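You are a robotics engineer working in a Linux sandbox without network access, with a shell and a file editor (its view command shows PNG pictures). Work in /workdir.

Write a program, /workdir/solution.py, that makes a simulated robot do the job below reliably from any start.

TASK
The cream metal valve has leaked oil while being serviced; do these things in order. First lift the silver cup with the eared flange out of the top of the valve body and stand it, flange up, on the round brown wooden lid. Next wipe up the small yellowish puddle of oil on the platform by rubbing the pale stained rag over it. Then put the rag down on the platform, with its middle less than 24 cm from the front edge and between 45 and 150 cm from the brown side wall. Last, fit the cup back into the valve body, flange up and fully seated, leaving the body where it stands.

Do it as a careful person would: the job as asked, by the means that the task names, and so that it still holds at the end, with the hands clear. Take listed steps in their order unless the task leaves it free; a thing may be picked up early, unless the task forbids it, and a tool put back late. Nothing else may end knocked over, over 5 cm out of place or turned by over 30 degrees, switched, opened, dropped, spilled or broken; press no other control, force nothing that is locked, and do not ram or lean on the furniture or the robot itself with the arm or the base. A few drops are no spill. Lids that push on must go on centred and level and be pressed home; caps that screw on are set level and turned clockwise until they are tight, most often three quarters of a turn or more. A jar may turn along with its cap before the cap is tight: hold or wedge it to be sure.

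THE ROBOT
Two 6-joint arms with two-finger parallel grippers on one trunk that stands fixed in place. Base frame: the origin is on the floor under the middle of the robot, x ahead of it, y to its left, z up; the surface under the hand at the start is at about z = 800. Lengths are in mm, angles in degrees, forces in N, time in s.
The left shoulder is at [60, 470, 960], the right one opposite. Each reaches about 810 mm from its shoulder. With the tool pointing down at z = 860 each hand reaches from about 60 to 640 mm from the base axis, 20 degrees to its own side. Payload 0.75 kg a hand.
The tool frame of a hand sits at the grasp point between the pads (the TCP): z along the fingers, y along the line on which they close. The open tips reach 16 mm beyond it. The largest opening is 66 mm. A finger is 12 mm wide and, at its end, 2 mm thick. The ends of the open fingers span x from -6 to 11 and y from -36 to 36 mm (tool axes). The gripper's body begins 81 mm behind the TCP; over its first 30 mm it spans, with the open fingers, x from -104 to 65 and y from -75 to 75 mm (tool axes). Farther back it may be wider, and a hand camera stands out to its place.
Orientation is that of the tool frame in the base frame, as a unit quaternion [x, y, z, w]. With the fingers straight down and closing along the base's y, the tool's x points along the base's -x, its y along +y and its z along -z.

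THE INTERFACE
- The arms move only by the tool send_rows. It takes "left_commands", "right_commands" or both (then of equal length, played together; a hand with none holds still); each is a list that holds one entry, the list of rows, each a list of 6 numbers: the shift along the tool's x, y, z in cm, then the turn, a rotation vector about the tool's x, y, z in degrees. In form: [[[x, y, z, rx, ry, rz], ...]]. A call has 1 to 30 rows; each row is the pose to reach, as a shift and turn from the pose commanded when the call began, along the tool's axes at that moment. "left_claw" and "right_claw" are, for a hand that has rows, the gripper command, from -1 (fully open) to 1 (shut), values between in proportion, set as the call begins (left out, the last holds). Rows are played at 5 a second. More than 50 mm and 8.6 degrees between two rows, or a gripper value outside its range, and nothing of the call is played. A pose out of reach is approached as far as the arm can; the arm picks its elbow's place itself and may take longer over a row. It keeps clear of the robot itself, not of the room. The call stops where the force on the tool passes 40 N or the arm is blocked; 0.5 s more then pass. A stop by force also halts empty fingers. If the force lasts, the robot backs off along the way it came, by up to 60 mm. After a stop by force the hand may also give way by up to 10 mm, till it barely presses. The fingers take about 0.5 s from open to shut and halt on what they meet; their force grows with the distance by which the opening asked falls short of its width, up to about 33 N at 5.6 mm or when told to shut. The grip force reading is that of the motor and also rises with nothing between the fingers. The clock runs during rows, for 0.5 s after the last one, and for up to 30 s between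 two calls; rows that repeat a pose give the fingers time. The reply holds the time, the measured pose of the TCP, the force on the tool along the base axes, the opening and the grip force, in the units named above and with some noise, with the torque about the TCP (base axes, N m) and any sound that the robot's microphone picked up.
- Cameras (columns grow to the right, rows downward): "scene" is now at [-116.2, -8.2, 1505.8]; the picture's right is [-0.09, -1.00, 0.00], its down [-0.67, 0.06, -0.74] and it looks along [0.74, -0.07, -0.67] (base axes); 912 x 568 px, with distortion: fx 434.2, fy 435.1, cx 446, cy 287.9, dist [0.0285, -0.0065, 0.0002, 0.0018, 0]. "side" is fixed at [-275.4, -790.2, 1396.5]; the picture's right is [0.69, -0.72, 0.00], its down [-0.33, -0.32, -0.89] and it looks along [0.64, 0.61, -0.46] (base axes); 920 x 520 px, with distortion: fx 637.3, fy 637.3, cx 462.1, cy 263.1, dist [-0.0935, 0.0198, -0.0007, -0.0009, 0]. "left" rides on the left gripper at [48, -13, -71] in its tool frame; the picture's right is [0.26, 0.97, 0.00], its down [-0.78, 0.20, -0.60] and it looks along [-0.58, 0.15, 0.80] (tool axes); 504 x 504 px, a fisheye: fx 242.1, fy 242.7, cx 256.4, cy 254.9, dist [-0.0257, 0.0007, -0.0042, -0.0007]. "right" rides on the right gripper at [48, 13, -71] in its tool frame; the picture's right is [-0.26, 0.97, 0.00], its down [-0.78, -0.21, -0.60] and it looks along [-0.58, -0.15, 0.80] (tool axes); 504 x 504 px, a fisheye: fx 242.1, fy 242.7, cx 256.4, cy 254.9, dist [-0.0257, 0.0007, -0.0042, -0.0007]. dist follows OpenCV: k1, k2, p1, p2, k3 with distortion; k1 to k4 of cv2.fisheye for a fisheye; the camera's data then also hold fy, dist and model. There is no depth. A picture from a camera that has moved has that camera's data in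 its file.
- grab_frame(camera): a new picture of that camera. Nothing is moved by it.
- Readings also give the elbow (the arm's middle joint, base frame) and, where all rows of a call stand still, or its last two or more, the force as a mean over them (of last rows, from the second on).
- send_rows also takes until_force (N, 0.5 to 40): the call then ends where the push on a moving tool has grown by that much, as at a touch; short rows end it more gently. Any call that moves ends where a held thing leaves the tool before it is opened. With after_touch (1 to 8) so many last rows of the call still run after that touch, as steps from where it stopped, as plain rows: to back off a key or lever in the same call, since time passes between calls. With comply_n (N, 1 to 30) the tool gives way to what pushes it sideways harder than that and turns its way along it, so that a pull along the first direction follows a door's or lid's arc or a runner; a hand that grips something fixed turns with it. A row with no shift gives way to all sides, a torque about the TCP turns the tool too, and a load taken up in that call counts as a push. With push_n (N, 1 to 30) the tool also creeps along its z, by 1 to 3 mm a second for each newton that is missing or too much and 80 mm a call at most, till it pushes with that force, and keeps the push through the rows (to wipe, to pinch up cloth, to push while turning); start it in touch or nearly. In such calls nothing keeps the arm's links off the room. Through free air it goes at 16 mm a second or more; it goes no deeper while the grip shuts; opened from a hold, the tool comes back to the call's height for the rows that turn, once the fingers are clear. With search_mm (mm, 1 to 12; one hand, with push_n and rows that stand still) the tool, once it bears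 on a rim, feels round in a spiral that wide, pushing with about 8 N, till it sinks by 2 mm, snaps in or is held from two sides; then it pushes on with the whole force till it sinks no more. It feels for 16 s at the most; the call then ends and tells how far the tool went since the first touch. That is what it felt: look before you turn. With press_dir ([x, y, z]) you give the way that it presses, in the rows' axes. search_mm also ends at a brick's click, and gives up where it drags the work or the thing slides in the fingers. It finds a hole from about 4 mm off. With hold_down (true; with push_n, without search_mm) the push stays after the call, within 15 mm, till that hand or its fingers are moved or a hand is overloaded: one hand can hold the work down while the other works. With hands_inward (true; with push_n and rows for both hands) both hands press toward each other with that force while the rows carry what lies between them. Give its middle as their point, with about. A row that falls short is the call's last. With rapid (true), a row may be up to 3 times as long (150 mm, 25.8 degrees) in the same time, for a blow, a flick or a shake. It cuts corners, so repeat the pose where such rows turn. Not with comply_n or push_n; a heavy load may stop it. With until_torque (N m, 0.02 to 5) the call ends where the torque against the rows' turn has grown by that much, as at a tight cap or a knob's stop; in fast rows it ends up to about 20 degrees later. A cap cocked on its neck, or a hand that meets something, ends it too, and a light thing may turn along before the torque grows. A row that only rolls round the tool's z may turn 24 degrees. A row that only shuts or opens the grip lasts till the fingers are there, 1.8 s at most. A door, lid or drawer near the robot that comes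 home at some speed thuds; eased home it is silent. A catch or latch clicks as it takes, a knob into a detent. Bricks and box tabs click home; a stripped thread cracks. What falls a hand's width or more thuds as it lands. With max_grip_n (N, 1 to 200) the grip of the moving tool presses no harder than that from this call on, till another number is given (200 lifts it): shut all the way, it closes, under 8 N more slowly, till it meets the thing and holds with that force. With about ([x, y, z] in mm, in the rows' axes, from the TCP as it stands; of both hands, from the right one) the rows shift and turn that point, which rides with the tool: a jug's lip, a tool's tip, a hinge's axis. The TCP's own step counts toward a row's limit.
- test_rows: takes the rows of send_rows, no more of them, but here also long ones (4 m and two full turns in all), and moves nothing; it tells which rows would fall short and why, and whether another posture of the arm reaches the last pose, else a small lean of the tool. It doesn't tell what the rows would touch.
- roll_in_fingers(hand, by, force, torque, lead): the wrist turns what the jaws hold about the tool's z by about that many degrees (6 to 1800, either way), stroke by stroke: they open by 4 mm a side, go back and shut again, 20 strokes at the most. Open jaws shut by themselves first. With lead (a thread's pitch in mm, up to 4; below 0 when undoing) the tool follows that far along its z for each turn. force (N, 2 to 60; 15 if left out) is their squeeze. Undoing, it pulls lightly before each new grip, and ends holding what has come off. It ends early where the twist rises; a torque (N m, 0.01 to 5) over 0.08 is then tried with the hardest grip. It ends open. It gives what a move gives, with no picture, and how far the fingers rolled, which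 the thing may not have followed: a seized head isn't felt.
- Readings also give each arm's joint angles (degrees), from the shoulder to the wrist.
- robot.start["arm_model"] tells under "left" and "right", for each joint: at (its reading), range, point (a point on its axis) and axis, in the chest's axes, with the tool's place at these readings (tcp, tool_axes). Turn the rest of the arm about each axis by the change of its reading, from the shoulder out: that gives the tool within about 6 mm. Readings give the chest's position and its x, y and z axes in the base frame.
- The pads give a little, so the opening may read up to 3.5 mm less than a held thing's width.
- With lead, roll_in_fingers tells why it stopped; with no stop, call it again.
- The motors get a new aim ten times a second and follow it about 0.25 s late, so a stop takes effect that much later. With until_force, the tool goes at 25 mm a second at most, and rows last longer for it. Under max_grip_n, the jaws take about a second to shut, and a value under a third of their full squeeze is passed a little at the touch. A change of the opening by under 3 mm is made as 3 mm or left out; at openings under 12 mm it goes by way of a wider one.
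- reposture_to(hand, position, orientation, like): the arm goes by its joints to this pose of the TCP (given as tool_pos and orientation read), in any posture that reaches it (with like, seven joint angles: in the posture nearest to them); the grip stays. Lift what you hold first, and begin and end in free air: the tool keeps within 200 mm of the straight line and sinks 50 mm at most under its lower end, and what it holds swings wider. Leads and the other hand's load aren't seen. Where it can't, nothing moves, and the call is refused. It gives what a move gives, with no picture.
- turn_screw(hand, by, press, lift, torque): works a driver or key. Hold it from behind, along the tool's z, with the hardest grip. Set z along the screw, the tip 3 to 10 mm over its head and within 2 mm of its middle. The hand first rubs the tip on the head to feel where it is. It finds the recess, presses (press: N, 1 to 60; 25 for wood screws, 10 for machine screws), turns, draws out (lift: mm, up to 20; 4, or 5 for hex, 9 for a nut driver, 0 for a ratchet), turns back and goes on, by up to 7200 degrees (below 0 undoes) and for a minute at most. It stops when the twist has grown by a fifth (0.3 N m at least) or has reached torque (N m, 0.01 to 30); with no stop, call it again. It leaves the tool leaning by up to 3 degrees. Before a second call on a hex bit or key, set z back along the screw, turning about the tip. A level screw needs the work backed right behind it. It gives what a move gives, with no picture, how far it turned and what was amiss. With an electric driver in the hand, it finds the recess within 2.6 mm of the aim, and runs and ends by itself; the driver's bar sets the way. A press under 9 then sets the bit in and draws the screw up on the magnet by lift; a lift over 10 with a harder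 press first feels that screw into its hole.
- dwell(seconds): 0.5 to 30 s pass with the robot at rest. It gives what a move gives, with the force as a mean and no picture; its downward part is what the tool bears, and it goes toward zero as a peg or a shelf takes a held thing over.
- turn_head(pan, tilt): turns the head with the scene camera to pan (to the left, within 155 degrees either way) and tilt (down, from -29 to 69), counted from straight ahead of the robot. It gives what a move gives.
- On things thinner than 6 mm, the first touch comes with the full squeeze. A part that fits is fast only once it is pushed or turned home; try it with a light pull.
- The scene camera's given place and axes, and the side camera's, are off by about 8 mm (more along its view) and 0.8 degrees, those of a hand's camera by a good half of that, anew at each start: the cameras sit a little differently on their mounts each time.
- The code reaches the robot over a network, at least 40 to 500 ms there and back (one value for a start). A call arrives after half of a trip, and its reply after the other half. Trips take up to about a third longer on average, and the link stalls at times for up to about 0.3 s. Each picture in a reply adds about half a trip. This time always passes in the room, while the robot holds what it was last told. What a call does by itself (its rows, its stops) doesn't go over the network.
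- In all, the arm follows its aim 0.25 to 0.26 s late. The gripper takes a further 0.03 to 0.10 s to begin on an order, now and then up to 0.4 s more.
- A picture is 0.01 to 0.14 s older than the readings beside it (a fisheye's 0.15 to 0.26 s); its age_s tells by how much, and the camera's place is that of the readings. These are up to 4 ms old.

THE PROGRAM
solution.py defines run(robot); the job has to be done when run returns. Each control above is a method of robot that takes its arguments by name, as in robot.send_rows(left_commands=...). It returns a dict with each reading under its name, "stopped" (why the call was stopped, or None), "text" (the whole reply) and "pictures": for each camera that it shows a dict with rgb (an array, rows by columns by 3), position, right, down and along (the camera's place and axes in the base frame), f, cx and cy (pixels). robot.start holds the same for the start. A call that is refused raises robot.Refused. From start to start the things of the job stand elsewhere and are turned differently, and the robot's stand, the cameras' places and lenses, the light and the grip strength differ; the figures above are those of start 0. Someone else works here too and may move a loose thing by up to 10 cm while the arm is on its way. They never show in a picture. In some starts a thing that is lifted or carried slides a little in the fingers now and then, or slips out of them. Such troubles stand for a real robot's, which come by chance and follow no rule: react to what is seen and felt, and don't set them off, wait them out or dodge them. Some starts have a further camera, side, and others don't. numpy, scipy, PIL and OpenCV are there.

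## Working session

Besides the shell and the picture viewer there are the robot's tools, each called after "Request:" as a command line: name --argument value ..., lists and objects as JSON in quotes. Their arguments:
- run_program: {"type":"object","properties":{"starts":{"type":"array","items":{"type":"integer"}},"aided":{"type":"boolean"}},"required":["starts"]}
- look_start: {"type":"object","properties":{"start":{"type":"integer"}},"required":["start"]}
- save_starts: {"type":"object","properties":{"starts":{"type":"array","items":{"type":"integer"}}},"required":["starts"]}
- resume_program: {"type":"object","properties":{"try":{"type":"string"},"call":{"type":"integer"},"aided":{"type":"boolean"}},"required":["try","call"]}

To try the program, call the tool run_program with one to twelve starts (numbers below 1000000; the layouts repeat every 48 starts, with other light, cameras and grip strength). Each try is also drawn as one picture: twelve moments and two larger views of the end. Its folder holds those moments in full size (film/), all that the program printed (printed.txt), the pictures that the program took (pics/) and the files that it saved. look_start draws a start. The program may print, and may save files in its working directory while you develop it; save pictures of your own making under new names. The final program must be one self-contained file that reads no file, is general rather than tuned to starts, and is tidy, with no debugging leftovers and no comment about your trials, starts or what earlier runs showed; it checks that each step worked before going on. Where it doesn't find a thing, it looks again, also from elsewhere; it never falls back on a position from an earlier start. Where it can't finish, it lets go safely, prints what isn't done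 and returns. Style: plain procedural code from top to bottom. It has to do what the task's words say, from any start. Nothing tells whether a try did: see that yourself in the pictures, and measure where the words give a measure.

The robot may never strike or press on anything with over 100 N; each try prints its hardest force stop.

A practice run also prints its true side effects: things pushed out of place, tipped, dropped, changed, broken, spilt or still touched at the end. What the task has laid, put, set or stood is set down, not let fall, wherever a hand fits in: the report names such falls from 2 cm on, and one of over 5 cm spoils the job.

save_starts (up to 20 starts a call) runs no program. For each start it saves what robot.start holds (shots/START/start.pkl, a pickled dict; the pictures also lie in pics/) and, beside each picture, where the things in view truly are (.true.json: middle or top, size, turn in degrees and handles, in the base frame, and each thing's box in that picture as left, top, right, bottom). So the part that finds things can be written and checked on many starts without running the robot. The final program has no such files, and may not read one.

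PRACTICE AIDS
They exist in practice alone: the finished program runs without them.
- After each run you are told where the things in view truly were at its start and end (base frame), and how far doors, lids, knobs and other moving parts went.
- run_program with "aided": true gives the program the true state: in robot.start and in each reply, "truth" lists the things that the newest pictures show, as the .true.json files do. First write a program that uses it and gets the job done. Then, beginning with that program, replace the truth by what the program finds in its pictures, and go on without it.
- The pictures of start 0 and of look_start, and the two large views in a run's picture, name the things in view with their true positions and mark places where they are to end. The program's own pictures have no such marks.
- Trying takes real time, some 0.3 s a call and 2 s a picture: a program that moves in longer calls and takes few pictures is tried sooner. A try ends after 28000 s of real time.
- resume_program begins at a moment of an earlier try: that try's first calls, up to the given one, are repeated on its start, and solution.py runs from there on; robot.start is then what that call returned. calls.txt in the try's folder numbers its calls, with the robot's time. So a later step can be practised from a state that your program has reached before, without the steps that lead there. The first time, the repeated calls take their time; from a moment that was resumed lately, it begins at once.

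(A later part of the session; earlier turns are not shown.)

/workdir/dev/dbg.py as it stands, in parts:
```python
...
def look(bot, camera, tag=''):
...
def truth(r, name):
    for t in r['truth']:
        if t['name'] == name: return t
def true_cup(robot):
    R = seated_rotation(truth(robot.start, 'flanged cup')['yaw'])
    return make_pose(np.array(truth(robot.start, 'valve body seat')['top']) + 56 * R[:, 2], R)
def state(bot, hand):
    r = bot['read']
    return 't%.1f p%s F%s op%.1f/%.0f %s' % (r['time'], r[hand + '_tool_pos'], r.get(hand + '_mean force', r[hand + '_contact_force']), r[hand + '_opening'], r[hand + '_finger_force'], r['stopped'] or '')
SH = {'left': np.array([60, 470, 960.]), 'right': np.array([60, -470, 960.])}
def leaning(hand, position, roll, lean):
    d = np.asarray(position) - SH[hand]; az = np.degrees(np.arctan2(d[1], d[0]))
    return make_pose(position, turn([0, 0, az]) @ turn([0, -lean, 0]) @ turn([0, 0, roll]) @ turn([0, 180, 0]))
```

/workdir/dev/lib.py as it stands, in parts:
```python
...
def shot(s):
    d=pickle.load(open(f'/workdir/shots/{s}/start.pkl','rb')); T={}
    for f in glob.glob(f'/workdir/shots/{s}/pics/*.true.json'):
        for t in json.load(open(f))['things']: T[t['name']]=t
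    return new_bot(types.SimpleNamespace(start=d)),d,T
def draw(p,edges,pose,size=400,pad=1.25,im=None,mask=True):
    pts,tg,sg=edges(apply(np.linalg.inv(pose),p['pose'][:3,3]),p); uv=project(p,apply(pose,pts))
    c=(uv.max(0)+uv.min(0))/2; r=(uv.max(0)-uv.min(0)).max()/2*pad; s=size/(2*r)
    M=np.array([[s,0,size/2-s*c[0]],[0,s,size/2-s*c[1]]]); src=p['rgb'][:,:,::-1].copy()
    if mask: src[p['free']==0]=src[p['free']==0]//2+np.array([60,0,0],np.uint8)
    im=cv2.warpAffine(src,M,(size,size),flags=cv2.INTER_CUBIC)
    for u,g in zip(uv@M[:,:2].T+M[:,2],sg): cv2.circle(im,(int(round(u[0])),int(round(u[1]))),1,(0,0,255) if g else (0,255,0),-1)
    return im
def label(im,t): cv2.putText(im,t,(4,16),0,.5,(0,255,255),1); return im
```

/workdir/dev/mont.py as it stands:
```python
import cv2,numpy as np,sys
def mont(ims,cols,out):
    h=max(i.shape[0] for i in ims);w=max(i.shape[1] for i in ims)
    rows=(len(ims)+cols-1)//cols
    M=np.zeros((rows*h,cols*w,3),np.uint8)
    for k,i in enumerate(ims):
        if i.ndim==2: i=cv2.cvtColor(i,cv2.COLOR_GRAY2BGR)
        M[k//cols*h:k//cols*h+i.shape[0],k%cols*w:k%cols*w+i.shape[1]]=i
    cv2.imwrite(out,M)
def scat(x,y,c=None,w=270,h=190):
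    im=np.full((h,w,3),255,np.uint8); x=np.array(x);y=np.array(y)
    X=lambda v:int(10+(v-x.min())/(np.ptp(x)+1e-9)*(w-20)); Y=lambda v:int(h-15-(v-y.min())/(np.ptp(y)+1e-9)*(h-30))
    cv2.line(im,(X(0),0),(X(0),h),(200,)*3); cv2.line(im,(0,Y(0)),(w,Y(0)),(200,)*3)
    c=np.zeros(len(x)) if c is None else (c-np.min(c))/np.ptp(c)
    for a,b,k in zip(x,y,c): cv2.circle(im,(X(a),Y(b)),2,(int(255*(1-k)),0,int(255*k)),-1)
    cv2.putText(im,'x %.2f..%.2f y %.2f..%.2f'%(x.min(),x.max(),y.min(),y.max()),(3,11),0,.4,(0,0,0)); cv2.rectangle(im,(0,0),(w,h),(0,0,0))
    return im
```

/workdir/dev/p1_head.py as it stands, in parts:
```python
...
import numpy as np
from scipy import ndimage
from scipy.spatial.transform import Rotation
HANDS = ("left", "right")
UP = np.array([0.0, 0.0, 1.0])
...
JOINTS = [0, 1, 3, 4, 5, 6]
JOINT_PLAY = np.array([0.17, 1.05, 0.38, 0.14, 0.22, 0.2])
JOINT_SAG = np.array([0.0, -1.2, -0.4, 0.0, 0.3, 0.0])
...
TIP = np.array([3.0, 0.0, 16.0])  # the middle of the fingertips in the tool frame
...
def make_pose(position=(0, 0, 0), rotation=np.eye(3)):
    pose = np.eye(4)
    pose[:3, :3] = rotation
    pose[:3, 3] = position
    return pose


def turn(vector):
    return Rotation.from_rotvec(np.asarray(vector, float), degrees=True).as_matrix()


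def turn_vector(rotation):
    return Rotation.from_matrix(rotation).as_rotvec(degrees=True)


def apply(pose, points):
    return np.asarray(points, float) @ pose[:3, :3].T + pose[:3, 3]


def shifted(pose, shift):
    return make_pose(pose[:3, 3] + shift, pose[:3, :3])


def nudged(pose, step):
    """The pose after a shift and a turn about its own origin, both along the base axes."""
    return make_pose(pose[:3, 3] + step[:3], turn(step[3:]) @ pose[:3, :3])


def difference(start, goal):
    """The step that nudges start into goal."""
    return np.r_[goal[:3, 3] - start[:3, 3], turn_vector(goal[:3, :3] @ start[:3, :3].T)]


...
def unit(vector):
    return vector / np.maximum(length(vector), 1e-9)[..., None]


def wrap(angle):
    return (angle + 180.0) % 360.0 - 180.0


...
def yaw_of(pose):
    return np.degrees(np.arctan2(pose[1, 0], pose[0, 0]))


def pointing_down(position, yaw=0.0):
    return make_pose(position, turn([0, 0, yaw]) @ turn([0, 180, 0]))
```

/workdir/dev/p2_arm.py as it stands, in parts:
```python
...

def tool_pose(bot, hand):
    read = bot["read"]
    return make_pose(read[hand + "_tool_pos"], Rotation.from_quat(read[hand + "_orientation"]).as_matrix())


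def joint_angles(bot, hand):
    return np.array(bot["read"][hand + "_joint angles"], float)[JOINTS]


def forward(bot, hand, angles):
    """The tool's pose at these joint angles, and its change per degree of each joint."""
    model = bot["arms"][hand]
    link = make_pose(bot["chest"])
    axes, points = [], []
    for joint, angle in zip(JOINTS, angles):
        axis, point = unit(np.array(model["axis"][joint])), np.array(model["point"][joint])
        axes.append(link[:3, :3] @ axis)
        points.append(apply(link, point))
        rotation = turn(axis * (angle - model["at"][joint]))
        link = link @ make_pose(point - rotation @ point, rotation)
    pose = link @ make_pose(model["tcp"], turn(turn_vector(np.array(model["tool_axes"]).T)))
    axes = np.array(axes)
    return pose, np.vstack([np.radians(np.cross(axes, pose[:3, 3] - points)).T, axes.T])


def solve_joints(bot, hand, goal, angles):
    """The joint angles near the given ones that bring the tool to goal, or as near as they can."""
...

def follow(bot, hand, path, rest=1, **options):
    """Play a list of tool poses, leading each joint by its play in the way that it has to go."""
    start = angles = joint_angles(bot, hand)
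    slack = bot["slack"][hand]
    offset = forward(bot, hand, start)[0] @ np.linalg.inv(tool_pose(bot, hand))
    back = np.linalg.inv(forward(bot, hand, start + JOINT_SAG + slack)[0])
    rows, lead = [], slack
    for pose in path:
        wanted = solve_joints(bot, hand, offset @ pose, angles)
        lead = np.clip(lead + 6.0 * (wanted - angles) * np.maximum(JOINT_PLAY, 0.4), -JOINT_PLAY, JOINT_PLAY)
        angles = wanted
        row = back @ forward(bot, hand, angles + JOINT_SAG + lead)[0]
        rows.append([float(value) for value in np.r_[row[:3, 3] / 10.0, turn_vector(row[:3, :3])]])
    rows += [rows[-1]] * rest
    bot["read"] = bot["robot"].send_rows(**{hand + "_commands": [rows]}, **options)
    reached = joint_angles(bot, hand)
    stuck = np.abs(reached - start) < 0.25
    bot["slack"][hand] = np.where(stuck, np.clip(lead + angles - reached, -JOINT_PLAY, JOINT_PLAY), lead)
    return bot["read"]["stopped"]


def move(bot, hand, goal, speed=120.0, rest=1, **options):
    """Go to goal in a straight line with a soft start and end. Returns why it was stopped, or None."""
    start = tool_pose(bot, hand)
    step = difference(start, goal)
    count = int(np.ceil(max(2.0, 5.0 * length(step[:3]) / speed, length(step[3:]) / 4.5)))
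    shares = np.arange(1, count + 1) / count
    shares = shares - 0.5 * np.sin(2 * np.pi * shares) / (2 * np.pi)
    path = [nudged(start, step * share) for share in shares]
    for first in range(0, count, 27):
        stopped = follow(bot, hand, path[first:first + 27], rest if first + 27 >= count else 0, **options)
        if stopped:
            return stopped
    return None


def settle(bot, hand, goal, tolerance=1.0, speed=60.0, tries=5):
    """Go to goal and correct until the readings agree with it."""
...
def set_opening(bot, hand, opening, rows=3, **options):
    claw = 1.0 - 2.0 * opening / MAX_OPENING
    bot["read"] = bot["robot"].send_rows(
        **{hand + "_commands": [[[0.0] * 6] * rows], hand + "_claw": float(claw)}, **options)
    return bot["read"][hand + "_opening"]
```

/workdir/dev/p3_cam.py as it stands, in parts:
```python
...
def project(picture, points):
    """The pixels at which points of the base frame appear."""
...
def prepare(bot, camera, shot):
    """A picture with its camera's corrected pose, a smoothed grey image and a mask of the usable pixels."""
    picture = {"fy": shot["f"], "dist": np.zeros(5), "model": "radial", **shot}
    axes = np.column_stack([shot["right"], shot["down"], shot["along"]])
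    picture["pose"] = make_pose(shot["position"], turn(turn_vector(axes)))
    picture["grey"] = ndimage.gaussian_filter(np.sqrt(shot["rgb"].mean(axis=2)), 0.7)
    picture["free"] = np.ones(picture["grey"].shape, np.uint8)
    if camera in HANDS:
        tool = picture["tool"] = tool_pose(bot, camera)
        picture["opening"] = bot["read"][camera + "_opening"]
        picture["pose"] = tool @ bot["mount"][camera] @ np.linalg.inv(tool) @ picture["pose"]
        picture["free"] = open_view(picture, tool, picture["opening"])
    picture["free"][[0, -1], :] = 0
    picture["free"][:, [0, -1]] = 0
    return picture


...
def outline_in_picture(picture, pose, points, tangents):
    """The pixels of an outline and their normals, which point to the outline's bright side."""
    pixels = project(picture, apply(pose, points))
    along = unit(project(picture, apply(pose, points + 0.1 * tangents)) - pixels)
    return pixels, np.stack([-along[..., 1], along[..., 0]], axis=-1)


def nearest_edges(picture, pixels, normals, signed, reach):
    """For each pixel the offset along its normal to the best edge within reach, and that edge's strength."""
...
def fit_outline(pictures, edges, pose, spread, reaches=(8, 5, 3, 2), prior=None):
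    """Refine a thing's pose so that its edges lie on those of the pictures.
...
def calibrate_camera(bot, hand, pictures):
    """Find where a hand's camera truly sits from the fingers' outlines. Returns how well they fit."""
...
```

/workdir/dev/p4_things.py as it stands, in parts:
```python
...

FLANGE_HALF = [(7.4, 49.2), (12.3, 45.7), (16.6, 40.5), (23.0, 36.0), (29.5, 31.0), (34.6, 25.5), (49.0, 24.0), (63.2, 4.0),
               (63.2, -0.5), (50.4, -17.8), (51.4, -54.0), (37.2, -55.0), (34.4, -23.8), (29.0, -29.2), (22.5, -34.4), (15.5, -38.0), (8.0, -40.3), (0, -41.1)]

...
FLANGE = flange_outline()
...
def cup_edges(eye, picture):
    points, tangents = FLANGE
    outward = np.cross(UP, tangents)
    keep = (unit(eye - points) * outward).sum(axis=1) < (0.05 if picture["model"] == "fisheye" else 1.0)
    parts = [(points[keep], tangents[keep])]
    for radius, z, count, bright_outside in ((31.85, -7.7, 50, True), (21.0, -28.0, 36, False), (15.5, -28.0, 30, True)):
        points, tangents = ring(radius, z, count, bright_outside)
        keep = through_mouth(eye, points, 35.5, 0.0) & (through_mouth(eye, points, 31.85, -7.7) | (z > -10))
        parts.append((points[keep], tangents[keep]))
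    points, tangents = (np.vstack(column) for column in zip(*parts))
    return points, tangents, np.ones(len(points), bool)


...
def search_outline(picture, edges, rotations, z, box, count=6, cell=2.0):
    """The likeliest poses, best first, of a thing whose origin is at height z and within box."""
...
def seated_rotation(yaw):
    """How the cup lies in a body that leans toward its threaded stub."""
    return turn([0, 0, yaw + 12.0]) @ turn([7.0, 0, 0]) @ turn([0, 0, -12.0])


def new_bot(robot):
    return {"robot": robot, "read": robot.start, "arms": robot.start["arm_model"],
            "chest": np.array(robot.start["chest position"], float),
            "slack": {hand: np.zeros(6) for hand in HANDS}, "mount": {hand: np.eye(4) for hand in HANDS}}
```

Request:
run_program --starts '[7,27,22]' --aided true

```text
start 7: the program ran to its end; ended at 141 s after 100 calls; force stops 0; side effects: none; picture: runs/005_start7/film.png
truly, at the start (base frame, mm): flanged cup middle [366.0, 108.0, 905.0], turned -167.0 degrees; wooden lid middle [334.0, 279.0, 819.0], turned 9.0 degrees; wiping rag middle [579.0, -278.0, 806.0], its own corners [[458.0, -194.0, 801.0], [508.0, -372.0, 801.0], [663.0, -414.0, 801.0], [610.0, -140.0, 801.0]], 78% lying open; platform front strip top [340.0, -150.0, 800.0], turned -90.0 degrees; valve body seat top [369.0, 101.0, 877.0], turned -155.0 degrees; valve body middle [366.0, 108.0, 841.0], turned -155.0 degrees
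truly, at the end (base frame, mm): flanged cup middle [366.0, 108.0, 905.0], turned -167.0 degrees; wooden lid middle [334.0, 279.0, 819.0], turned 9.0 degrees; wiping rag middle [579.0, -278.0, 806.0], its own corners [[458.0, -194.0, 801.0], [508.0, -372.0, 801.0], [663.0, -414.0, 801.0], [610.0, -140.0, 801.0]], 78% lying open; platform front strip top [340.0, -150.0, 800.0], turned -90.0 degrees; valve body seat top [369.0, 101.0, 877.0], turned -155.0 degrees; flake of brake lining middle [548.0, 345.0, 801.0], turned -82.0 degrees; pale cotton waste middle [616.0, 424.0, 825.0]; plaster chip middle [576.0, 299.0, 802.0], turned -60.0 degrees; valve body middle [366.0, 108.0, 841.0], turned -155.0 degrees; wire brush middle [515.0, -600.0, 820.0], turned -86.0 degrees; degreaser spray trigger middle [527.0, -766.0, 1025.0], turned to -0.0 degrees (shut 0.0, open 20.0); oily cotton waste middle [639.0, 223.0, 819.0]; nut middle [614.0, -615.0, 818.0], turned -50.0 degrees
truly, parts that move: degreaser spray trigger turns from 0 (shut) to 20 (open) degrees: -0 at the start, -0 to -0 on the way, -0 at the end
0.8777239681278926 [ 3.2 -5.9 -7.   0.1  0.2 -0.2]
0.9184846284712408 [ 3.2 -0.1 -5.7  0.3  0.1  0. ]
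0 [-0.7  1.3  5.6] [-0.4 -0.2 -0.5] [-0.2  0.4  0.1] [ 0.   0.4  0.   0.   0.2 -0.1] None
0 [-1.  -0.1 -2. ] [-1.1  0.  -1.8] [1.6 1.  0.7] [ 1.7  0.9  1.   0.3 -0.4  0.3] None
60 [0.4 1.1 1.1] [-0.1  0.4  0.8] [-0.6 -0.2 -1.2] [-0.5 -0.4 -1.2  0.1  0.1 -0.2] None
120 [-0.6 -0.3  1.1] [ 0.7 -1.1  1.9] [ 0.3  1.1 -2.4] [ 0.2  1.1 -2.5  0.5  0.   0.3] None
165 [-0.9 -1.3  0.9] [ 0.3 -0.2 -0.9] [ 0.2  0.7 -0.5] [ 0.1  0.9 -0.5 -0.3 -0.1  0. ] None
160 [0.3 2.2 0.8] [ 0.7 -0.9  0.3] [ 0.7 -1.1  0.2] [ 0.6 -1.1 -0.1 -0.  -0.1 -0.2] None
165 [-0.2 -1.2 -3.1] [-1.1 -0.1 -0.8] [-0.6  1.2  0.1] [-0.5  1.2  0.5  0.1  0.1  0.5] None
150 [-2.4  1.1 -1.6] [ 0.6 -1.3  2.3] [-0.7  0.6 -5.8] [-0.7  0.7 -6.   0.4  0.4  0.1] None
160 [ 1.2 -0.7  0.5] [-0.7 -1.1  0.6] [-0.3  1.1  2.2] [-0.4  1.2  2.2 -0.5 -0.1 -0.3] None
100 [ 0.8  0.8 -0.5] [-1.2 -0.  -0.1] [-0.  -0.3  1.7] [ 0.1 -0.3  1.5 -0.1 -0.1 -0.4] None
0 [-0.1  1.   0.8] [-0.7  0.8 -1.8] [-0.7 -0.2  0.1] [-0.6 -0.2  0.3 -0.  -0.   0. ] None
-80 [-0.6 -1.4  0.2] [0.9 0.  0.2] [ 0.9  1.1 -1.2] [ 0.8  1.2 -1.3  0.2  0.2  0. ] None
-150 [-1.8 -1.9  1.5] [-0.1  0.8  0.2] [-0.   0.7  0.1] [-0.   0.5  0.2 -0.3  0.2 -0.4] None
-165 [0.2 0.9 1. ] [-0.1 -0.7  2. ] [-0.3 -0.8 -0.6] [-0.4 -0.7 -1.   0.1  0.1 -0.1] None
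-155 [-0.2 -1.4 -2.2] [ 1.1 -0.   0.5] [-0.6  0.4 -2.4] [-0.8  0.5 -2.6  0.3  0.2  0.3] None
-80 [-0.6  1.5 -1. ] [ 0.3 -0.   1. ] [ 0.5 -0.3 -0.2] [ 0.6 -0.4 -0.3  0.2  0.1  0. ] None
0 [-0.1 -0.4 -1.1] [-0.2 -1.   0.6] [-0.5  1.1 -4.2] [-0.6  1.2 -4.4  0.2  0.1  0.3] None

start 27: the program ran to its end; ended at 151 s after 100 calls; force stops 0; side effects: none; picture: runs/005_start27/film.png
truly, at the start (base frame, mm): flanged cup middle [416.0, -63.0, 905.0], turned 131.0 degrees; wooden lid middle [406.0, 270.0, 819.0], turned 172.0 degrees; wiping rag middle [579.0, -328.0, 806.0], its own corners [[458.0, -243.0, 801.0], [508.0, -422.0, 801.0], [663.0, -464.0, 801.0], [610.0, -190.0, 801.0]], 78% lying open; platform front strip top [340.0, -200.0, 800.0], turned -90.0 degrees; valve body seat top [411.0, -69.0, 877.0], turned 143.0 degrees; valve body middle [416.0, -64.0, 841.0], turned 143.0 degrees; plaster chip middle [576.0, 249.0, 802.0], turned -60.0 degrees; flake of brake lining middle [548.0, 296.0, 801.0], turned -82.0 degrees; oily cotton waste middle [639.0, 173.0, 819.0]
truly, at the end (base frame, mm): flanged cup middle [416.0, -63.0, 905.0], turned 131.0 degrees; wooden lid middle [406.0, 270.0, 819.0], turned 172.0 degrees; wiping rag middle [579.0, -328.0, 806.0], its own corners [[458.0, -243.0, 801.0], [508.0, -422.0, 801.0], [663.0, -464.0, 801.0], [610.0, -190.0, 801.0]], 78% lying open; platform front strip top [340.0, -200.0, 800.0], turned -90.0 degrees; valve body seat top [411.0, -69.0, 877.0], turned 143.0 degrees; flake of brake lining middle [548.0, 296.0, 801.0], turned -82.0 degrees; pale cotton waste middle [616.0, 374.0, 825.0]; valve body middle [416.0, -64.0, 841.0], turned 143.0 degrees; wire brush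 middle [515.0, -650.0, 820.0], turned -86.0 degrees
0.9042061520612382 [ 3.6 -1.6  3.  -0.5  0.5  0.4]
0.9021169189071994 [-0.5  0.1 -1.5 -0.4  0.1  0.1]
0 [-2.8  1.4  7.5] [ 0.5 -0.   0.9] [ 0.6 -0.1  0.8] [ 0.7 -0.2  0.6 -0.2 -0.   0.2] None
0 [-1.8 -2.  -2.1] [2.4 0.2 0.7] [-1.2 -0.3  0.7] [-1.4 -0.1  0.5 -0.1  0.2  0.4] None
60 [0.7 1.2 1.4] [0.6 0.9 1.4] [-1.  -0.8 -1.2] [-1.2 -0.8 -1.6 -0.2 -0.   0. ] None
120 [-0.1 -0.   3.7] [-0.7  0.6  2.4] [-0.8  0.5  1.5] [-0.3 -0.8  2.2 -0.4 -0.3  0. ] None
165 [-0.5 -0.6  1.8] [-0.2 -1.   1.3] [1.3 0.  0.6] [ 1.3  0.4 -0.5 -0.1 -0.   0.3] None
160 [1.6 0.3 1.2] [-0.7  0.1 -0.4] [ 0.3 -0.8  0.1] [ 0.5 -0.6 -0.7 -0.1 -0.3 -0. ] None
165 [-2.3  0.9 -3.5] [ 1.  -1.8  1.2] [ 1.2  2.8 -4.5] [ 1.1  3.  -4.7  0.7  0.1  0. ] None
150 [-1.6 -3.1  0.5] [ 0.5  2.3 -1.1] [-2.1  0.3  1. ] [-2.1  0.1  1.1  0.2  0.  -0.3] None
160 [ 2.1 -0.3  3.1] [-1.4  0.6 -1.6] [ 0.5 -1.3 -0.5] [ 0.3 -1.3 -1.3 -0.3 -0.1  0.2] None
100 [ 0.1  0.9 -0.9] [ 0.7 -1.1 -0.9] [-0.   0.  -0.4] [-0.1  0.2 -0.7 -0.   0.1 -0.1] None
0 [1.8 0.1 2.5] [ 0.3 -0.4  0.4] [-1.1  0.4 -2.7] [-1.6  0.2 -3.2  0.4  0.1 -0.2] None
-80 [-0.6 -1.9  1.4] [ 1.4  0.5 -1. ] [-1.1  0.6 -2.1] [-1.7  0.1 -3.   0.3  0.1 -0.2] None
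-150 [ 0.6  1.4 -0.2] [-1.4 -0.1  1.2] [ 1.5 -0.4  2.5] [ 1.6 -0.4  2.2 -0.5 -0.2 -0.2] None
-165 [0.1 0.2 0.3] [-0.7 -0.   1.3] [-0.4 -1.3  2.3] [-0.4 -1.1  1.9 -0.4 -0.2 -0. ] None
-155 [-1.   0.9  3.1] [ 0.9 -0.2 -0.4] [ 0.8  0.1 -1.5] [ 0.6  0.2 -2.   0.2  0.2  0.2] None
-80 [ 1.   1.2 -3. ] [-1.1 -0.9 -1.7] [1.1 0.2 0.9] [ 1.2  0.2  1.  -0.1  0.3  0.2] None
0 [-1.  -1.5 -0.5] [ 0.5  0.7 -1.2] [-0.5  1.3 -0.5] [-0.5  1.2 -0.4  0.5  0.3 -0.1] None

start 22: the program ran to its end; ended at 131 s after 100 calls; force stops 0; side effects: none; picture: runs/005_start22/film.png
truly, at the start (base frame, mm): flanged cup middle [397.0, 15.0, 905.0], turned -96.0 degrees; wooden lid middle [413.0, 205.0, 819.0], turned -145.0 degrees; wiping rag middle [579.0, -278.0, 806.0], its own corners [[458.0, -194.0, 801.0], [508.0, -372.0, 801.0], [663.0, -414.0, 801.0], [610.0, -140.0, 801.0]], 78% lying open; platform front strip top [340.0, -150.0, 800.0], turned -90.0 degrees; valve body seat top [405.0, 15.0, 877.0], turned -85.0 degrees; valve body middle [397.0, 15.0, 841.0], turned -85.0 degrees
truly, at the end (base frame, mm): flanged cup middle [397.0, 15.0, 905.0], turned -96.0 degrees; wooden lid middle [413.0, 205.0, 819.0], turned -145.0 degrees; wiping rag middle [579.0, -278.0, 806.0], its own corners [[458.0, -194.0, 801.0], [508.0, -372.0, 801.0], [663.0, -414.0, 801.0], [610.0, -140.0, 801.0]], 78% lying open; platform front strip top [340.0, -150.0, 800.0], turned -90.0 degrees; valve body seat top [405.0, 15.0, 877.0], turned -85.0 degrees; flake of brake lining middle [548.0, 345.0, 801.0], turned -82.0 degrees; pale cotton waste middle [616.0, 424.0, 825.0]; plaster chip middle [576.0, 299.0, 802.0], turned -60.0 degrees; wire brush middle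 [515.0, -600.0, 820.0], turned -86.0 degrees; degreaser spray trigger middle [527.0, -766.0, 1025.0], turned to -0.0 degrees (shut 0.0, open 20.0); oily cotton waste middle [639.0, 223.0, 819.0]; nut middle [614.0, -615.0, 818.0], turned -50.0 degrees
truly, parts that move: degreaser spray trigger turns from 0 (shut) to 20 (open) degrees: -0 at the start, -0 to -0 on the way, -0 at the end
0.9230278348494175 [ 7.5 -2.6 -4.4 -0.3  0.1  0.2]
0.817489853675364 [ 0.6  2.6 -3.6 -0.4  0.2 -0.3]
0 [-2.   1.   6.9] [-0.9 -0.3  0.6] [ 1.4 -1.  -1.3] [ 1.8 -1.5 -2.9 -0.1 -0.2  0.2] None
0 [0.4 0.5 3.4] [ 0.4 -0.3 -0.3] [-1.3 -0.6  0.4] [-1.4 -0.4  0.2 -0.1  0.1 -0.1] None
60 [1.7 0.4 0.6] [ 0.3 -0.1  0.5] [ 0.1  0.4 -0.4] [-0.1  0.5 -0.6 -0.   0.1 -0.2] None
120 [ 1.2 -0.8  0.7] [-0.4  0.9  0.6] [-0.2  0.4  0.5] [-0.4  0.5 -0.1  0.1  0.3  0.1] None
165 [ 1.1 -2.3  1.7] [-0.6  0.5 -5.5] [-0.9 -0.  -0.1] [-0.7 -0.   0.4  0.1  0.2 -0. ] None
160 [-0.3 -0.1  2.2] [ 0.5 -0.5  0.1] [ 0.5  0.  -0.6] [ 0.1  0.2 -1.1 -0.   0.1 -0.2] None
165 [ 1.   1.8 -0.9] [-1.  -0.3  0.5] [ 0.  -0.4 -3.3] [ 0.1 -0.2 -3.7  0.1  0.1 -0.2] None
150 [-0.1 -0.3  2.2] [-0.6 -0.4 -0.4] [ 0.9  1.4 -0.8] [ 0.9  1.6 -1.   0.   0.  -0. ] None
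160 [-0.1  2.1 -0. ] [-0.6 -0.3  0.2] [ 0.2 -0.1  3. ] [ 0.3 -0.1  2.9 -0.1 -0.4  0.2] None
100 [-0.5 -1.5 -0.6] [-0.3  0.4 -4.5] [-0.  -0.2  1.6] [ 0.1 -0.2  2.  -0.2 -0.1 -0.2] None
0 [0.2 0.2 1.2] [ 0.5  0.6 -4.1] [0.4 0.3 3.5] [ 0.7  0.2  4.3 -0.  -0.4 -0.2] None
-80 [-1.2 -0.9 -2.6] [ 0.8  1.3 -0.9] [-0.5 -0.8 -0.9] [-0.4 -1.1 -0.7 -0.1  0.   0.2] None
-150 [ 0.2  1.2 -0.5] [0.1 0.8 1.3] [ 1.4 -0.8  2.2] [ 1.4 -0.9  2.1 -0.3 -0.2  0.1] None
-165 [-1.8 -1.5 -1.6] [0.3 0.2 1.7] [ 0.8  0.5 -0.6] [ 0.6  0.6 -0.9 -0.1 -0.2  0.1] None
-155 [0.4 3.4 1.6] [ 0.9 -0.4  0.8] [-0.5 -0.   1.1] [-0.5 -0.1  1.1 -0.2 -0.  -0.2] None
-80 [-0.5 -1.4  0.2] [1.2 0.2 0.6] [-1.1  0.2  0.6] [-1.3  0.3  0.4  0.   0.  -0.1] None
0 [ 0.7 -1.   0.9] [-2.   0.  -0.1] [ 1.7 -0.7 -0.6] [ 1.8 -0.7 -0.8 -0.2 -0.2  0.1] None
```

```bash
cd /workdir/dev; cat >> lib.py <<'E'
def snaps(run,tag=None):
    out=[]
    for f in sorted(glob.glob(f'/workdir/runs/{run}/s[0-9]*.pkl')):
        d=pickle.load(open(f,'rb'))
        if tag is None or d['tag'].startswith(tag):
            p=prepare(d['bot'],d['camera'],d['shot']); p.update(tag=d['tag'],truth=d['truth'],bot=d['bot'],camera=d['camera'],n=int(f[-7:-4])); out.append(p)
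    return out
def tcup(T):
    R=seated_rotation((T['flanged cup']['yaw']+wrap(T['valve body']['yaw']-12-T['flanged cup']['yaw'])/2)); return make_pose(np.array(T['valve body seat']['top'])+55.5*R[:,2],R)
def findcup(p,pose):
    x,y=pose[:2,3]
    c=[k for z in (-20,-10,0,10,20) for k in search_outline(p,cup_edges,[turn([0,0,a])@pose[:3,:3] for a in range(-10,11,5)],pose[2,3]+z,(x-30,x+30,y-30,y+30),1)]
    return max((fit_outline([p],cup_edges,k,[20,20,20,5,5,10],(10,6,4,3,2,2)) for k in c),key=lambda x:x[1])
E
cat > t2.py <<'E'
from lib import *
from scipy.optimize import least_squares
ims=[];RES={}
for s in (7,27,22):
    _,d,T=shot(s); tr=tcup(T); obs=[]
    for p in snaps(f'005_start{s}','view'):
        pose,q=findcup(p,tr)
        if s==27: ims.append(label(draw(p,cup_edges,pose,270,1.6),f'{q:.2f}'))
        if q>.6:
            obs.append((p['bot'],solve_joints(p['bot'],'left',p['tool'],joint_angles(p['bot'],'left')),np.linalg.inv(p['tool'])@pose))
            P,Tg,sg=cup_edges(apply(np.linalg.inv(pose),p['pose'][:3,3]),p); uv,n=outline_in_picture(p,pose,P,Tg); off,st=nearest_edges(p,uv,n,sg,3)
            ow=np.cross(UP,Tg); g=((project(p,apply(pose,P+.1*ow))-uv)*n).sum(1)*10
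            for a,o,b,gg in zip(P,off/g,st,g):
                if b>1 and abs(gg)>1: RES.setdefault(tuple(a.round(1)),[]).append(o)
    def res(x,k=1):
        r=[difference(nudged(tr,x[6:12]),forward(b,'left',q+x[:6])[0]@nudged(np.eye(4),x[12:18])@c)*[1,1,1,2,2,2] for b,q,c in obs]
        return np.r_[np.ravel(r),x[:6]/[1,1,1,3,3,3],x[6:12]/.4,x[12:18]/.5]
    r0=res(np.zeros(18))[:-18].reshape(-1,6)/[1,1,1,2,2,2]; o=least_squares(res,np.zeros(18)); r=o.fun[:-18].reshape(-1,6)/[1,1,1,2,2,2]
    print(s,len(obs),'raw',r0.mean(0),r0.std(0),'\n fit',o.x,'\n res',r.std(0),np.abs(r).max(0))
mont(ims,6,'m.png')
for k in [tuple(a.round(1)) for a in FLANGE[0]]:
    if k in RES and abs(np.median(RES[k]))>.4: print(k[0],k[1],round(np.median(RES[k]),1),end=' | ')
for z,r in((-7.7,31.85),(-28,21),(-28,15.5)): print(z,r,np.median([o for k,v in RES.items() if k[2]==z and abs(np.hypot(*k[:2])-r)<.5 for o in v]))
E
python3 t2.py
```

```text
7 17 raw [-8.25  0.76  4.18 -3.39  3.69  2.2 ] [0.77 1.2  1.25 0.39 0.43 0.31] 
 fit [ 1.85  1.2  -1.01 -4.76 -0.24  0.06 -0.1   0.17  0.01 -0.35  0.04  0.01  0.21  0.6   0.02 -0.06 -0.22 -0.  ] 
 res [0.34 0.3  0.51 0.27 0.45 0.18] [0.81 0.63 1.06 0.55 1.13 0.47]
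27 17 raw [ 3.71  8.67 -4.24 -0.07  3.16  4.43] [4.12 4.81 1.75 0.75 0.83 0.77] 
 fit [ 0.47 -0.19  0.28  0.88 -1.58 -5.8   0.14 -0.07  0.01  0.04  0.33 -0.74 -1.11  0.43 -0.38 -0.14 -0.2   0.16] 
 res [0.46 0.31 0.84 0.4  0.21 0.25] [1.64 0.6  3.12 1.19 0.43 0.68]
22 17 raw [ 3.62 -0.36 -2.16  2.86 -2.85 -3.  ] [0.76 1.42 1.19 0.43 0.37 0.29] 
 fit [-1.27 -0.76  0.97  3.49 -0.37  1.67  0.06 -0.11  0.03  0.37  0.19 -0.04 -0.6  -0.72 -0.08  0.03 -0.11 -0.05] 
 res [0.17 0.34 0.4  0.38 0.29 0.19] [0.32 0.55 0.78 0.75 0.48 0.48]
8.6 48.3 -0.8 | 11.1 46.6 -0.6 | 13.4 44.4 -0.6 | 51.7 20.2 0.7 | 53.4 17.8 0.7 | 55.2 15.2 0.8 | 57.0 12.8 0.7 | 58.8 10.2 0.7 | 60.5 7.8 0.7 | 62.3 5.2 0.5 | 63.2 1.8 0.5 | -33.0 -25.2 -0.4 | -53.1 -14.1 -0.4 | -62.3 5.2 0.5 | -60.5 7.8 0.7 | -58.8 10.2 0.7 | -57.0 12.8 0.7 | -55.2 15.2 0.7 | -53.4 17.8 0.8 | -51.7 20.2 0.7 | -30.8 29.6 -0.4 | -13.4 44.4 -0.5 | -11.1 46.6 -0.6 | -8.6 48.3 -0.8 | -5.6 49.2 -0.7 | -1.8 49.2 -0.7 | 1.8 49.2 -0.7 | 5.6 49.2 -0.7 | -7.7 31.85 0.21402310575427377
-28 21 0.3187746733353757
-28 15.5 -0.02596240934256941
```

View /workdir/dev/m.png

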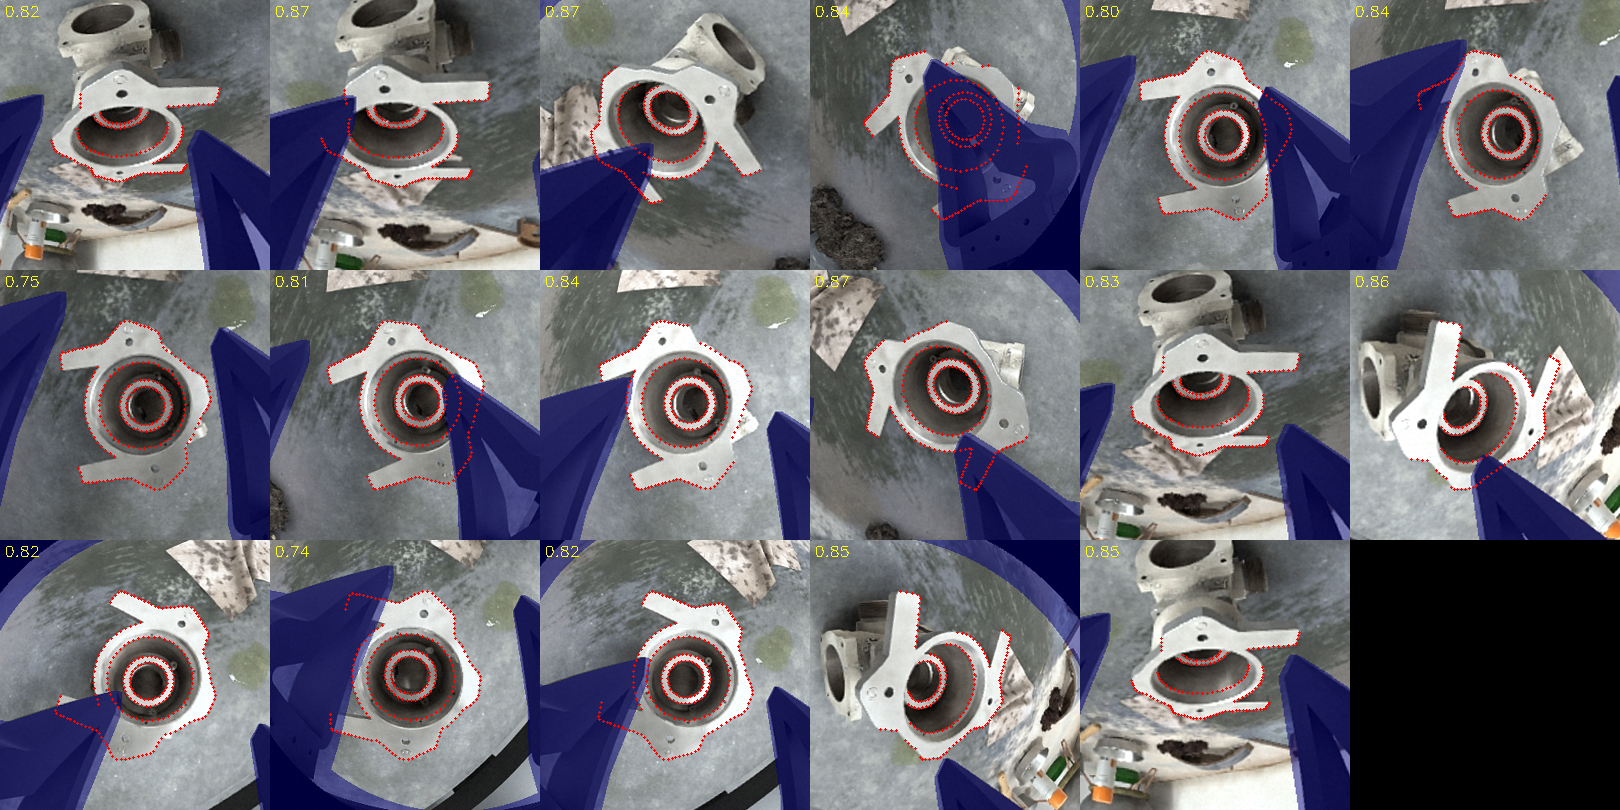

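```bash
cd /workdir/dev; python3 - <<'E'
s=open('p2_arm.py').read()
a=s.index('def tool_pose'); b=s.index('def forward')
s=s[:a]+s[b:]
a=s.index('def follow'); b=s.index('def move')
s=s[:a]+'''def read_pose(bot, hand):
    read = bot["read"]
    return make_pose(read[hand + "_tool_pos"], Rotation.from_quat(read[hand + "_orientation"]).as_matrix())


def joint_angles(bot, hand):
    """The true joint angles: the readings, sharpened by the finer reading of the tool, and the joints' bias."""
    angles = np.array(bot["read"][hand + "_joint angles"], float)[JOINTS]
    return solve_joints(bot, hand, read_pose(bot, hand), angles) + bot["bias"][hand]


def tool_pose(bot, hand):
    return forward(bot, hand, joint_angles(bot, hand))[0]


def follow(bot, hand, path, rest=1, **options):
    """Play a list of joint angles, leading each joint by its play in the way that it has to go."""
    start = joint_angles(bot, hand)
    lead = bot["slack"][hand]
    offset = JOINT_SAG - bot["bias"][hand]
    back = np.linalg.inv(forward(bot, hand, start + offset + lead)[0])
    track = np.vstack([start, path])
    rows = []
    for index in range(1, len(track)):
        ahead = track[min(index + 2, len(track) - 1)] - track[index - 1]
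        urge = np.clip((np.abs(ahead) - 0.05) / 0.35, 0.0, 1.0)
        lead = lead + urge * (np.sign(ahead) * JOINT_PLAY - lead)
        row = back @ forward(bot, hand, track[index] + offset + lead)[0]
        rows.append([float(value) for value in np.r_[row[:3, 3] / 10.0, turn_vector(row[:3, :3])]])
    bot["read"] = bot["robot"].send_rows(**{hand + "_commands": [rows + rows[-1:] * rest]}, **options)
    reached = joint_angles(bot, hand)
    moved = np.clip((np.abs(reached - start) - 0.08) / 0.15, 0.0, 1.0)
    way = np.sign(np.where(np.abs(reached - start) > 1.0, lead, reached - start))
    stuck = np.clip(lead + track[-1] - reached, -JOINT_PLAY, JOINT_PLAY)
    bot["slack"][hand] = stuck + moved * (way * JOINT_PLAY - stuck)
    return bot["read"]["stopped"]


'''+s[b:]
s=s.replace('''    path = [nudged(start, step * share) for share in shares]
''','''    path = [joint_angles(bot, hand)]
    for share in shares:
        path.append(solve_joints(bot, hand, nudged(start, step * share), path[-1]))
    path = path[1:]
''')
open('p2_arm.py','w').write(s)
s=open('p3_cam.py').read()
s=s.replace('''np.linalg.inv(tool) @ picture["pose"]
        picture["free"] = open''','''np.linalg.inv(read_pose(bot, camera)) @ picture["pose"]
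        picture["motors"] = joint_angles(bot, camera) - bot["bias"][camera]
        picture["free"] = open''')
open('p3_cam.py','w').write(s)
s=open('p4_things.py').read()
s=s.replace('(7.4, 49.2), (12.3, 45.7), (16.6, 40.5)','(7.0, 48.5), (11.9, 45.3), (16.4, 40.3)').replace('(49.0, 24.0), (63.2, 4.0),','(49.8, 24.0), (63.8, 4.2),').replace('(63.2, -0.5)','(63.6, -0.3)').replace('(31.85, -7.7, 50','(32.0, -7.7, 50').replace('(21.0, -28.0','(21.25, -28.0').replace('31.85','32.0')
s=s.replace('''"slack": {hand''','''"bias": {hand: np.zeros(6) for hand in HANDS},
            "slack": {hand''')
s+='''
def calibrate_arm(bot, hand, sightings, cup):
    """Find the joints' bias from views of the seated cup: each the motors' angles and the cup's pose in the tool frame."""
    def misses(values):
        pose = nudged(cup, values[6:])
        seen = [difference(pose, forward(bot, hand, motors + values[:6])[0] @ local) / [0.6, 0.6, 0.8, 0.5, 0.5, 0.4]
                for motors, local in sightings]
        return np.r_[np.ravel(seen), values / [1.5, 1, 1, 3.5, 2.5, 3.5, 12, 12, 0.5, 0.4, 0.4, 1.5]]
    values = optimize.least_squares(misses, np.zeros(12), loss="soft_l1", f_scale=2.0).x
    bot["bias"][hand] = values[:6]
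    return nudged(cup, values[6:])

def find_near(picture, edges, pose, span=30):
    x, y, z = pose[:3, 3]
    rotations = [turn([0, 0, yaw]) @ pose[:3, :3] for yaw in range(-10, 11, 5)]
    guesses = [guess for rise in (-20, -10, 0, 10, 20)
               for guess in search_outline(picture, edges, rotations, z + rise, (x - span, x + span, y - span, y + span), 1)]
    return max((fit_outline([picture], edges, guess, [20, 20, 20, 8, 8, 10], (10, 6, 4, 3, 2, 2)) for guess in guesses + [pose]), key=lambda fit: fit[1])
'''
open('p4_things.py','w').write(s)
s=open('p1_head.py').read().replace('from scipy import ndimage','from scipy import ndimage, optimize').replace('[0.17, 1.05, 0.38, 0.14, 0.22, 0.2]','[0.15, 1.05, 0.36, 0.12, 0.2, 0.18]')
open('p1_head.py','w').write(s)
E
cat >> dbg.py <<'E'
def log(*a):
    with open('log.txt', 'a') as f: print(*a, file=f)
def grip_pose(phi, flip, lean, depth, tilt, rg):
    # cup frame; radial is +y before the turn by phi - 90
    R = turn([tilt, 0, 0]) @ turn([0, lean, 0]) @ turn([0, 0, 180 * flip]) @ turn([0, 180, 0])
    tip = np.array([0, rg, -7.7]) + R[:, 2] * (depth - 7.7) / -R[2, 2]
    return make_pose(rotation=turn([0, 0, phi - 90])) @ make_pose(tip - R @ TIP, R)
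def startup(robot, hands=HANDS):
    bot = new_bot(robot); cup = true_cup(robot)
    for hand in HANDS:
        if hand in hands:
            a = look(bot, hand, 'cal'); set_opening(bot, hand, 25); b = look(bot, hand, 'cal'); set_opening(bot, hand, 66)
            log(calibrate_camera(bot, hand, [a, b]), difference(np.eye(4), bot['mount'][hand]))
    move(bot, 'right', leaning('right', [350, -400, 1080], 0, 0))
    return bot, cup
def calib(bot, hand, cup, poses):
    S = []
    for g in poses:
        move(bot, hand, g); p = look(bot, hand, 'view'); pose, q = find_near(p, cup_edges, cup)
        if q > .6: S.append((p['motors'], np.linalg.inv(p['tool']) @ pose))
    c = calibrate_arm(bot, hand, S, cup); log('bias', hand, len(S), bot['bias'][hand], difference(cup, c)); return c
E
cat > e4.py <<'E'
def run(robot):
    bot, cup = startup(robot); inv = np.linalg.inv
    G = grip_pose(-90, 1, 0, 22, 0, 36.4)
    g = cup @ G; log(solve_joints(bot, 'left', g, joint_angles(bot, 'left')))
    above = make_pose(cup[:3, 3] + [0, 0, 70], g[:3, :3])
    cup = calib(bot, 'left', cup, [pointing_down(cup[:3, 3] + [20, 0, 80]), above])
    g = cup @ G; ax = cup[:3, 2]
    set_opening(bot, 'left', 26)
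    settle(bot, 'left', shifted(g, 35 * ax))
    p = look(bot, 'left', 'pre'); cup, q = find_near(p, cup_edges, cup); g = cup @ G
    out = unit((cup[:3, 3] - SH['right']) * [1, 1, 0])
    move(bot, 'right', leaning('right', cup[:3, 3] - out * 130 + [0, 0, -20], 0, 45))
    def seen(tag):
        p = look(bot, 'left', tag); pose, q = find_near(p, cup_edges, p['tool'] @ inv(G))
        log(tag, '%.2f' % q, 'inhand', difference(np.eye(4), G @ inv(p['tool']) @ pose), 'world', difference(np.eye(4), inv(cup) @ pose), state(bot, 'left'), [(t['centre'], t['yaw'], t['tilt']) for t in map(bot['truth'].get, ('flanged cup', 'valve body')) if t])
        return inv(p['tool']) @ pose
    settle(bot, 'left', g, speed=40); seen('down'); look(bot, 'right', 'side')
    set_opening(bot, 'left', 0); seen('shut'); look(bot, 'right', 'side')
    move(bot, 'left', shifted(g, 30 * ax), 25); seen('lift'); look(bot, 'right', 'side')
    robot.dwell(seconds=10); H = seen('wait')
    lid = np.array(truth(robot.start, 'wooden lid')['centre'])
    onlid = make_pose([lid[0], lid[1], 838 + 56], turn([0, 0, yaw_of(cup)]))
    move(bot, 'left', shifted(onlid, [0, 0, 70]) @ inv(H)); H = seen('carried')
    settle(bot, 'left', shifted(onlid, [0, 0, 10]) @ inv(H))
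    for z in (4, 0, -4):
        move(bot, 'left', shifted(onlid, [0, 0, z]) @ inv(H), 10); seen('set%d' % z)
    set_opening(bot, 'left', 26); seen('open')
    move(bot, 'left', shifted(tool_pose(bot, 'left'), [0, 0, 80]))
    seat = cup[:3, 3] - 46 * ax
    for roll, lean, h in ((60, 0, 50), (0, 0, 40), (0, -30, 40), (-90, 0, 40)):
        move(bot, 'left', leaning('left', seat + [0, 0, h], roll, lean)); look(bot, 'left', 'body')
    move(bot, 'left', leaning('left', [300, 350, 1080], 0, 0))
    look(bot, 'right', 'side'); look(bot, 'scene', 'scene')
E
cat p[0-9]_*.py dbg.py e4.py > ../solution.py
```

```text
(no output)
```

Request:
run_program --starts '[0]' --aided true

```text
start 0: the program ran to its end; ended at 118 s after 85 calls; force stops 0; side effects: none; picture: runs/006_start0/film.png
truly, at the start (base frame, mm): flanged cup middle [284.0, 60.0, 905.0], turned -114.0 degrees; wooden lid middle [361.0, 291.0, 819.0], turned 85.0 degrees; wiping rag middle [579.0, -228.0, 806.0], its own corners [[458.0, -143.0, 801.0], [508.0, -322.0, 801.0], [663.0, -364.0, 801.0], [610.0, -90.0, 801.0]], 78% lying open; platform front strip top [340.0, -100.0, 800.0], turned -90.0 degrees; valve body seat top [291.0, 58.0, 877.0], turned -102.0 degrees; valve body middle [284.0, 61.0, 841.0], turned -102.0 degrees
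truly, at the end (base frame, mm): flanged cup middle [356.0, 289.0, 866.0], turned -114.0 degrees; wooden lid middle [361.0, 291.0, 819.0], turned 85.0 degrees; wiping rag middle [579.0, -228.0, 806.0], its own corners [[458.0, -143.0, 801.0], [508.0, -322.0, 801.0], [663.0, -364.0, 801.0], [610.0, -90.0, 801.0]], 78% lying open; platform front strip top [340.0, -100.0, 800.0], turned -90.0 degrees; valve body seat top [288.0, 61.0, 877.0], turned -104.0 degrees; valve body middle [281.0, 64.0, 841.0], turned -104.0 degrees; flake of brake lining middle [548.0, 396.0, 801.0], turned -82.0 degrees; pale cotton waste middle [616.0, 474.0, 825.0]; oily cotton waste middle [639.0, 273.0, 819.0]
truly, parts that move: degreaser spray trigger turns from 0 (shut) to 20 (open) degrees: -0 at the start, -0 to -0 on the way, -0 at the end
```

```bash
cd /workdir/dev; cat ../runs/006_start0/log.txt; python3 -c "
from lib import *
P=snaps('006_start0')
ims=[label(p['rgb'][:,:,::-1].copy(),p['tag']) for p in P if p['tag'] in('side','shut','lift','body','set0','carried')]
mont(ims,4,'m.png')
"
```

```text
0.9300625448331107 [ 5.   1.9 -4.8  0.   0.4  0.1]
0.9135191243932272 [-3.5  2.5 -8.   0.  -0.4  0.1]
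[ 67.   17.6  93.3  -6.4  65.1 -44.6]
bias left 2 [-0.2  0.4 -0.3 -0.7 -0.3 -0.7] [ 3.6  1.3  0.   0.  -0.  -0.7]
down 0.80 inhand [ 1.1 -0.3 -0.4  0.1  0.  -0.1] world [ 0.6 -0.3 -0.1  0.1  0.  -0. ] t42.5 p[249.3, 73.5, 924.5] F[5.42, -11.68, -2.41] op26.4/0  [([284.0, 60.0, 905.0], -114.0, 7), ([284.0, 61.0, 841.0], -102.0, 7)]
shut 0.80 inhand [-1.7 -2.8 -0.6 -0.3 -0.4  3.9] world [-1.2 -2.7  0.6 -0.1 -0.4  3.4] t46.3 p[249.0, 72.9, 925.2] F[4.09, -8.74, 0.1] op9.0/33  [([282.0, 63.0, 905.0], -111.0, 7), ([282.0, 63.0, 841.0], -103.0, 7)]
lift 0.81 inhand [-1.7 -2.7 -0.8 -0.4 -0.4  3.8] world [-2.4 -4.5 25.6 -0.6 -0.4  4. ] t50.8 p[244.3, 75.1, 950.2] F[0.93, -0.04, -10.71] op9.0/33  [([277.0, 65.0, 929.0], -110.0, 6), ([281.0, 64.0, 841.0], -104.0, 7)]
wait 0.79 inhand [-1.8 -2.5 -1.4 -1.1 -0.4  3.6] world [-1.9 -4.  29.7 -1.3 -0.6  3.9] t63.8 p[243.7, 74.6, 954.8] F[1.65, -3.18, -6.57] op9.0/33  [([277.0, 64.0, 934.0], -110.0, 6), ([281.0, 64.0, 841.0], -104.0, 7)]
carried 0.76 inhand [-1.3 -2.2 -1.4 -1.5 -0.3  3.4] world [-240.9  -24.9   26.7   -7.3   -1.9   -0.1] t68.1 p[326.6, 300.4, 959.9] F[11.7, -9.06, -2.41] op9.0/33  [([356.0, 288.0, 936.0], -114.0, 1), ([281.0, 64.0, 841.0], -104.0, 7)]
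set4 0.80 inhand [-1.6 -2.5 -1.7 -2.1 -0.2  3.5] world [-239.   -36.   -39.9   -8.    -1.6    0.5] t78.0 p[324.6, 301.2, 892.9] F[2.52, -0.04, 5.11] op9.0/33  [([354.0, 290.0, 869.0], -114.0, 1), ([281.0, 64.0, 841.0], -104.0, 7)]
set0 0.81 inhand [-1.4 -2.4 -1.9 -1.9 -0.1  3.4] world [-239.2  -35.4  -43.3   -7.4   -1.7   -0.1] t80.4 p[325.8, 301.5, 889.5] F[-0.29, -1.04, 7.27] op9.0/33  [([355.0, 290.0, 866.0], -114.0, 1), ([281.0, 64.0, 841.0], -104.0, 7)]
set-4 0.80 inhand [-1.5 -2.3 -1.4 -1.4  0.3  3.4] world [-238.9  -35.1  -43.4   -6.7   -1.4   -0.1] t83.1 p[325.9, 301.1, 888.9] F[1.05, -2.72, 16.37] op9.0/33  [([356.0, 289.0, 866.0], -114.0, 0), ([281.0, 64.0, 841.0], -104.0, 7)]
open 0.79 inhand [-1.4 -1.6 -1.4 -1.7  0.3  3.5] world [-238.8  -34.7  -43.4   -7.    -1.4    0.1] t86.6 p[325.7, 301.2, 888.9] F[4.24, -2.69, 0.77] op25.9/0  [([356.0, 289.0, 866.0], -114.0, 0), ([281.0, 64.0, 841.0], -104.0, 7)]
```

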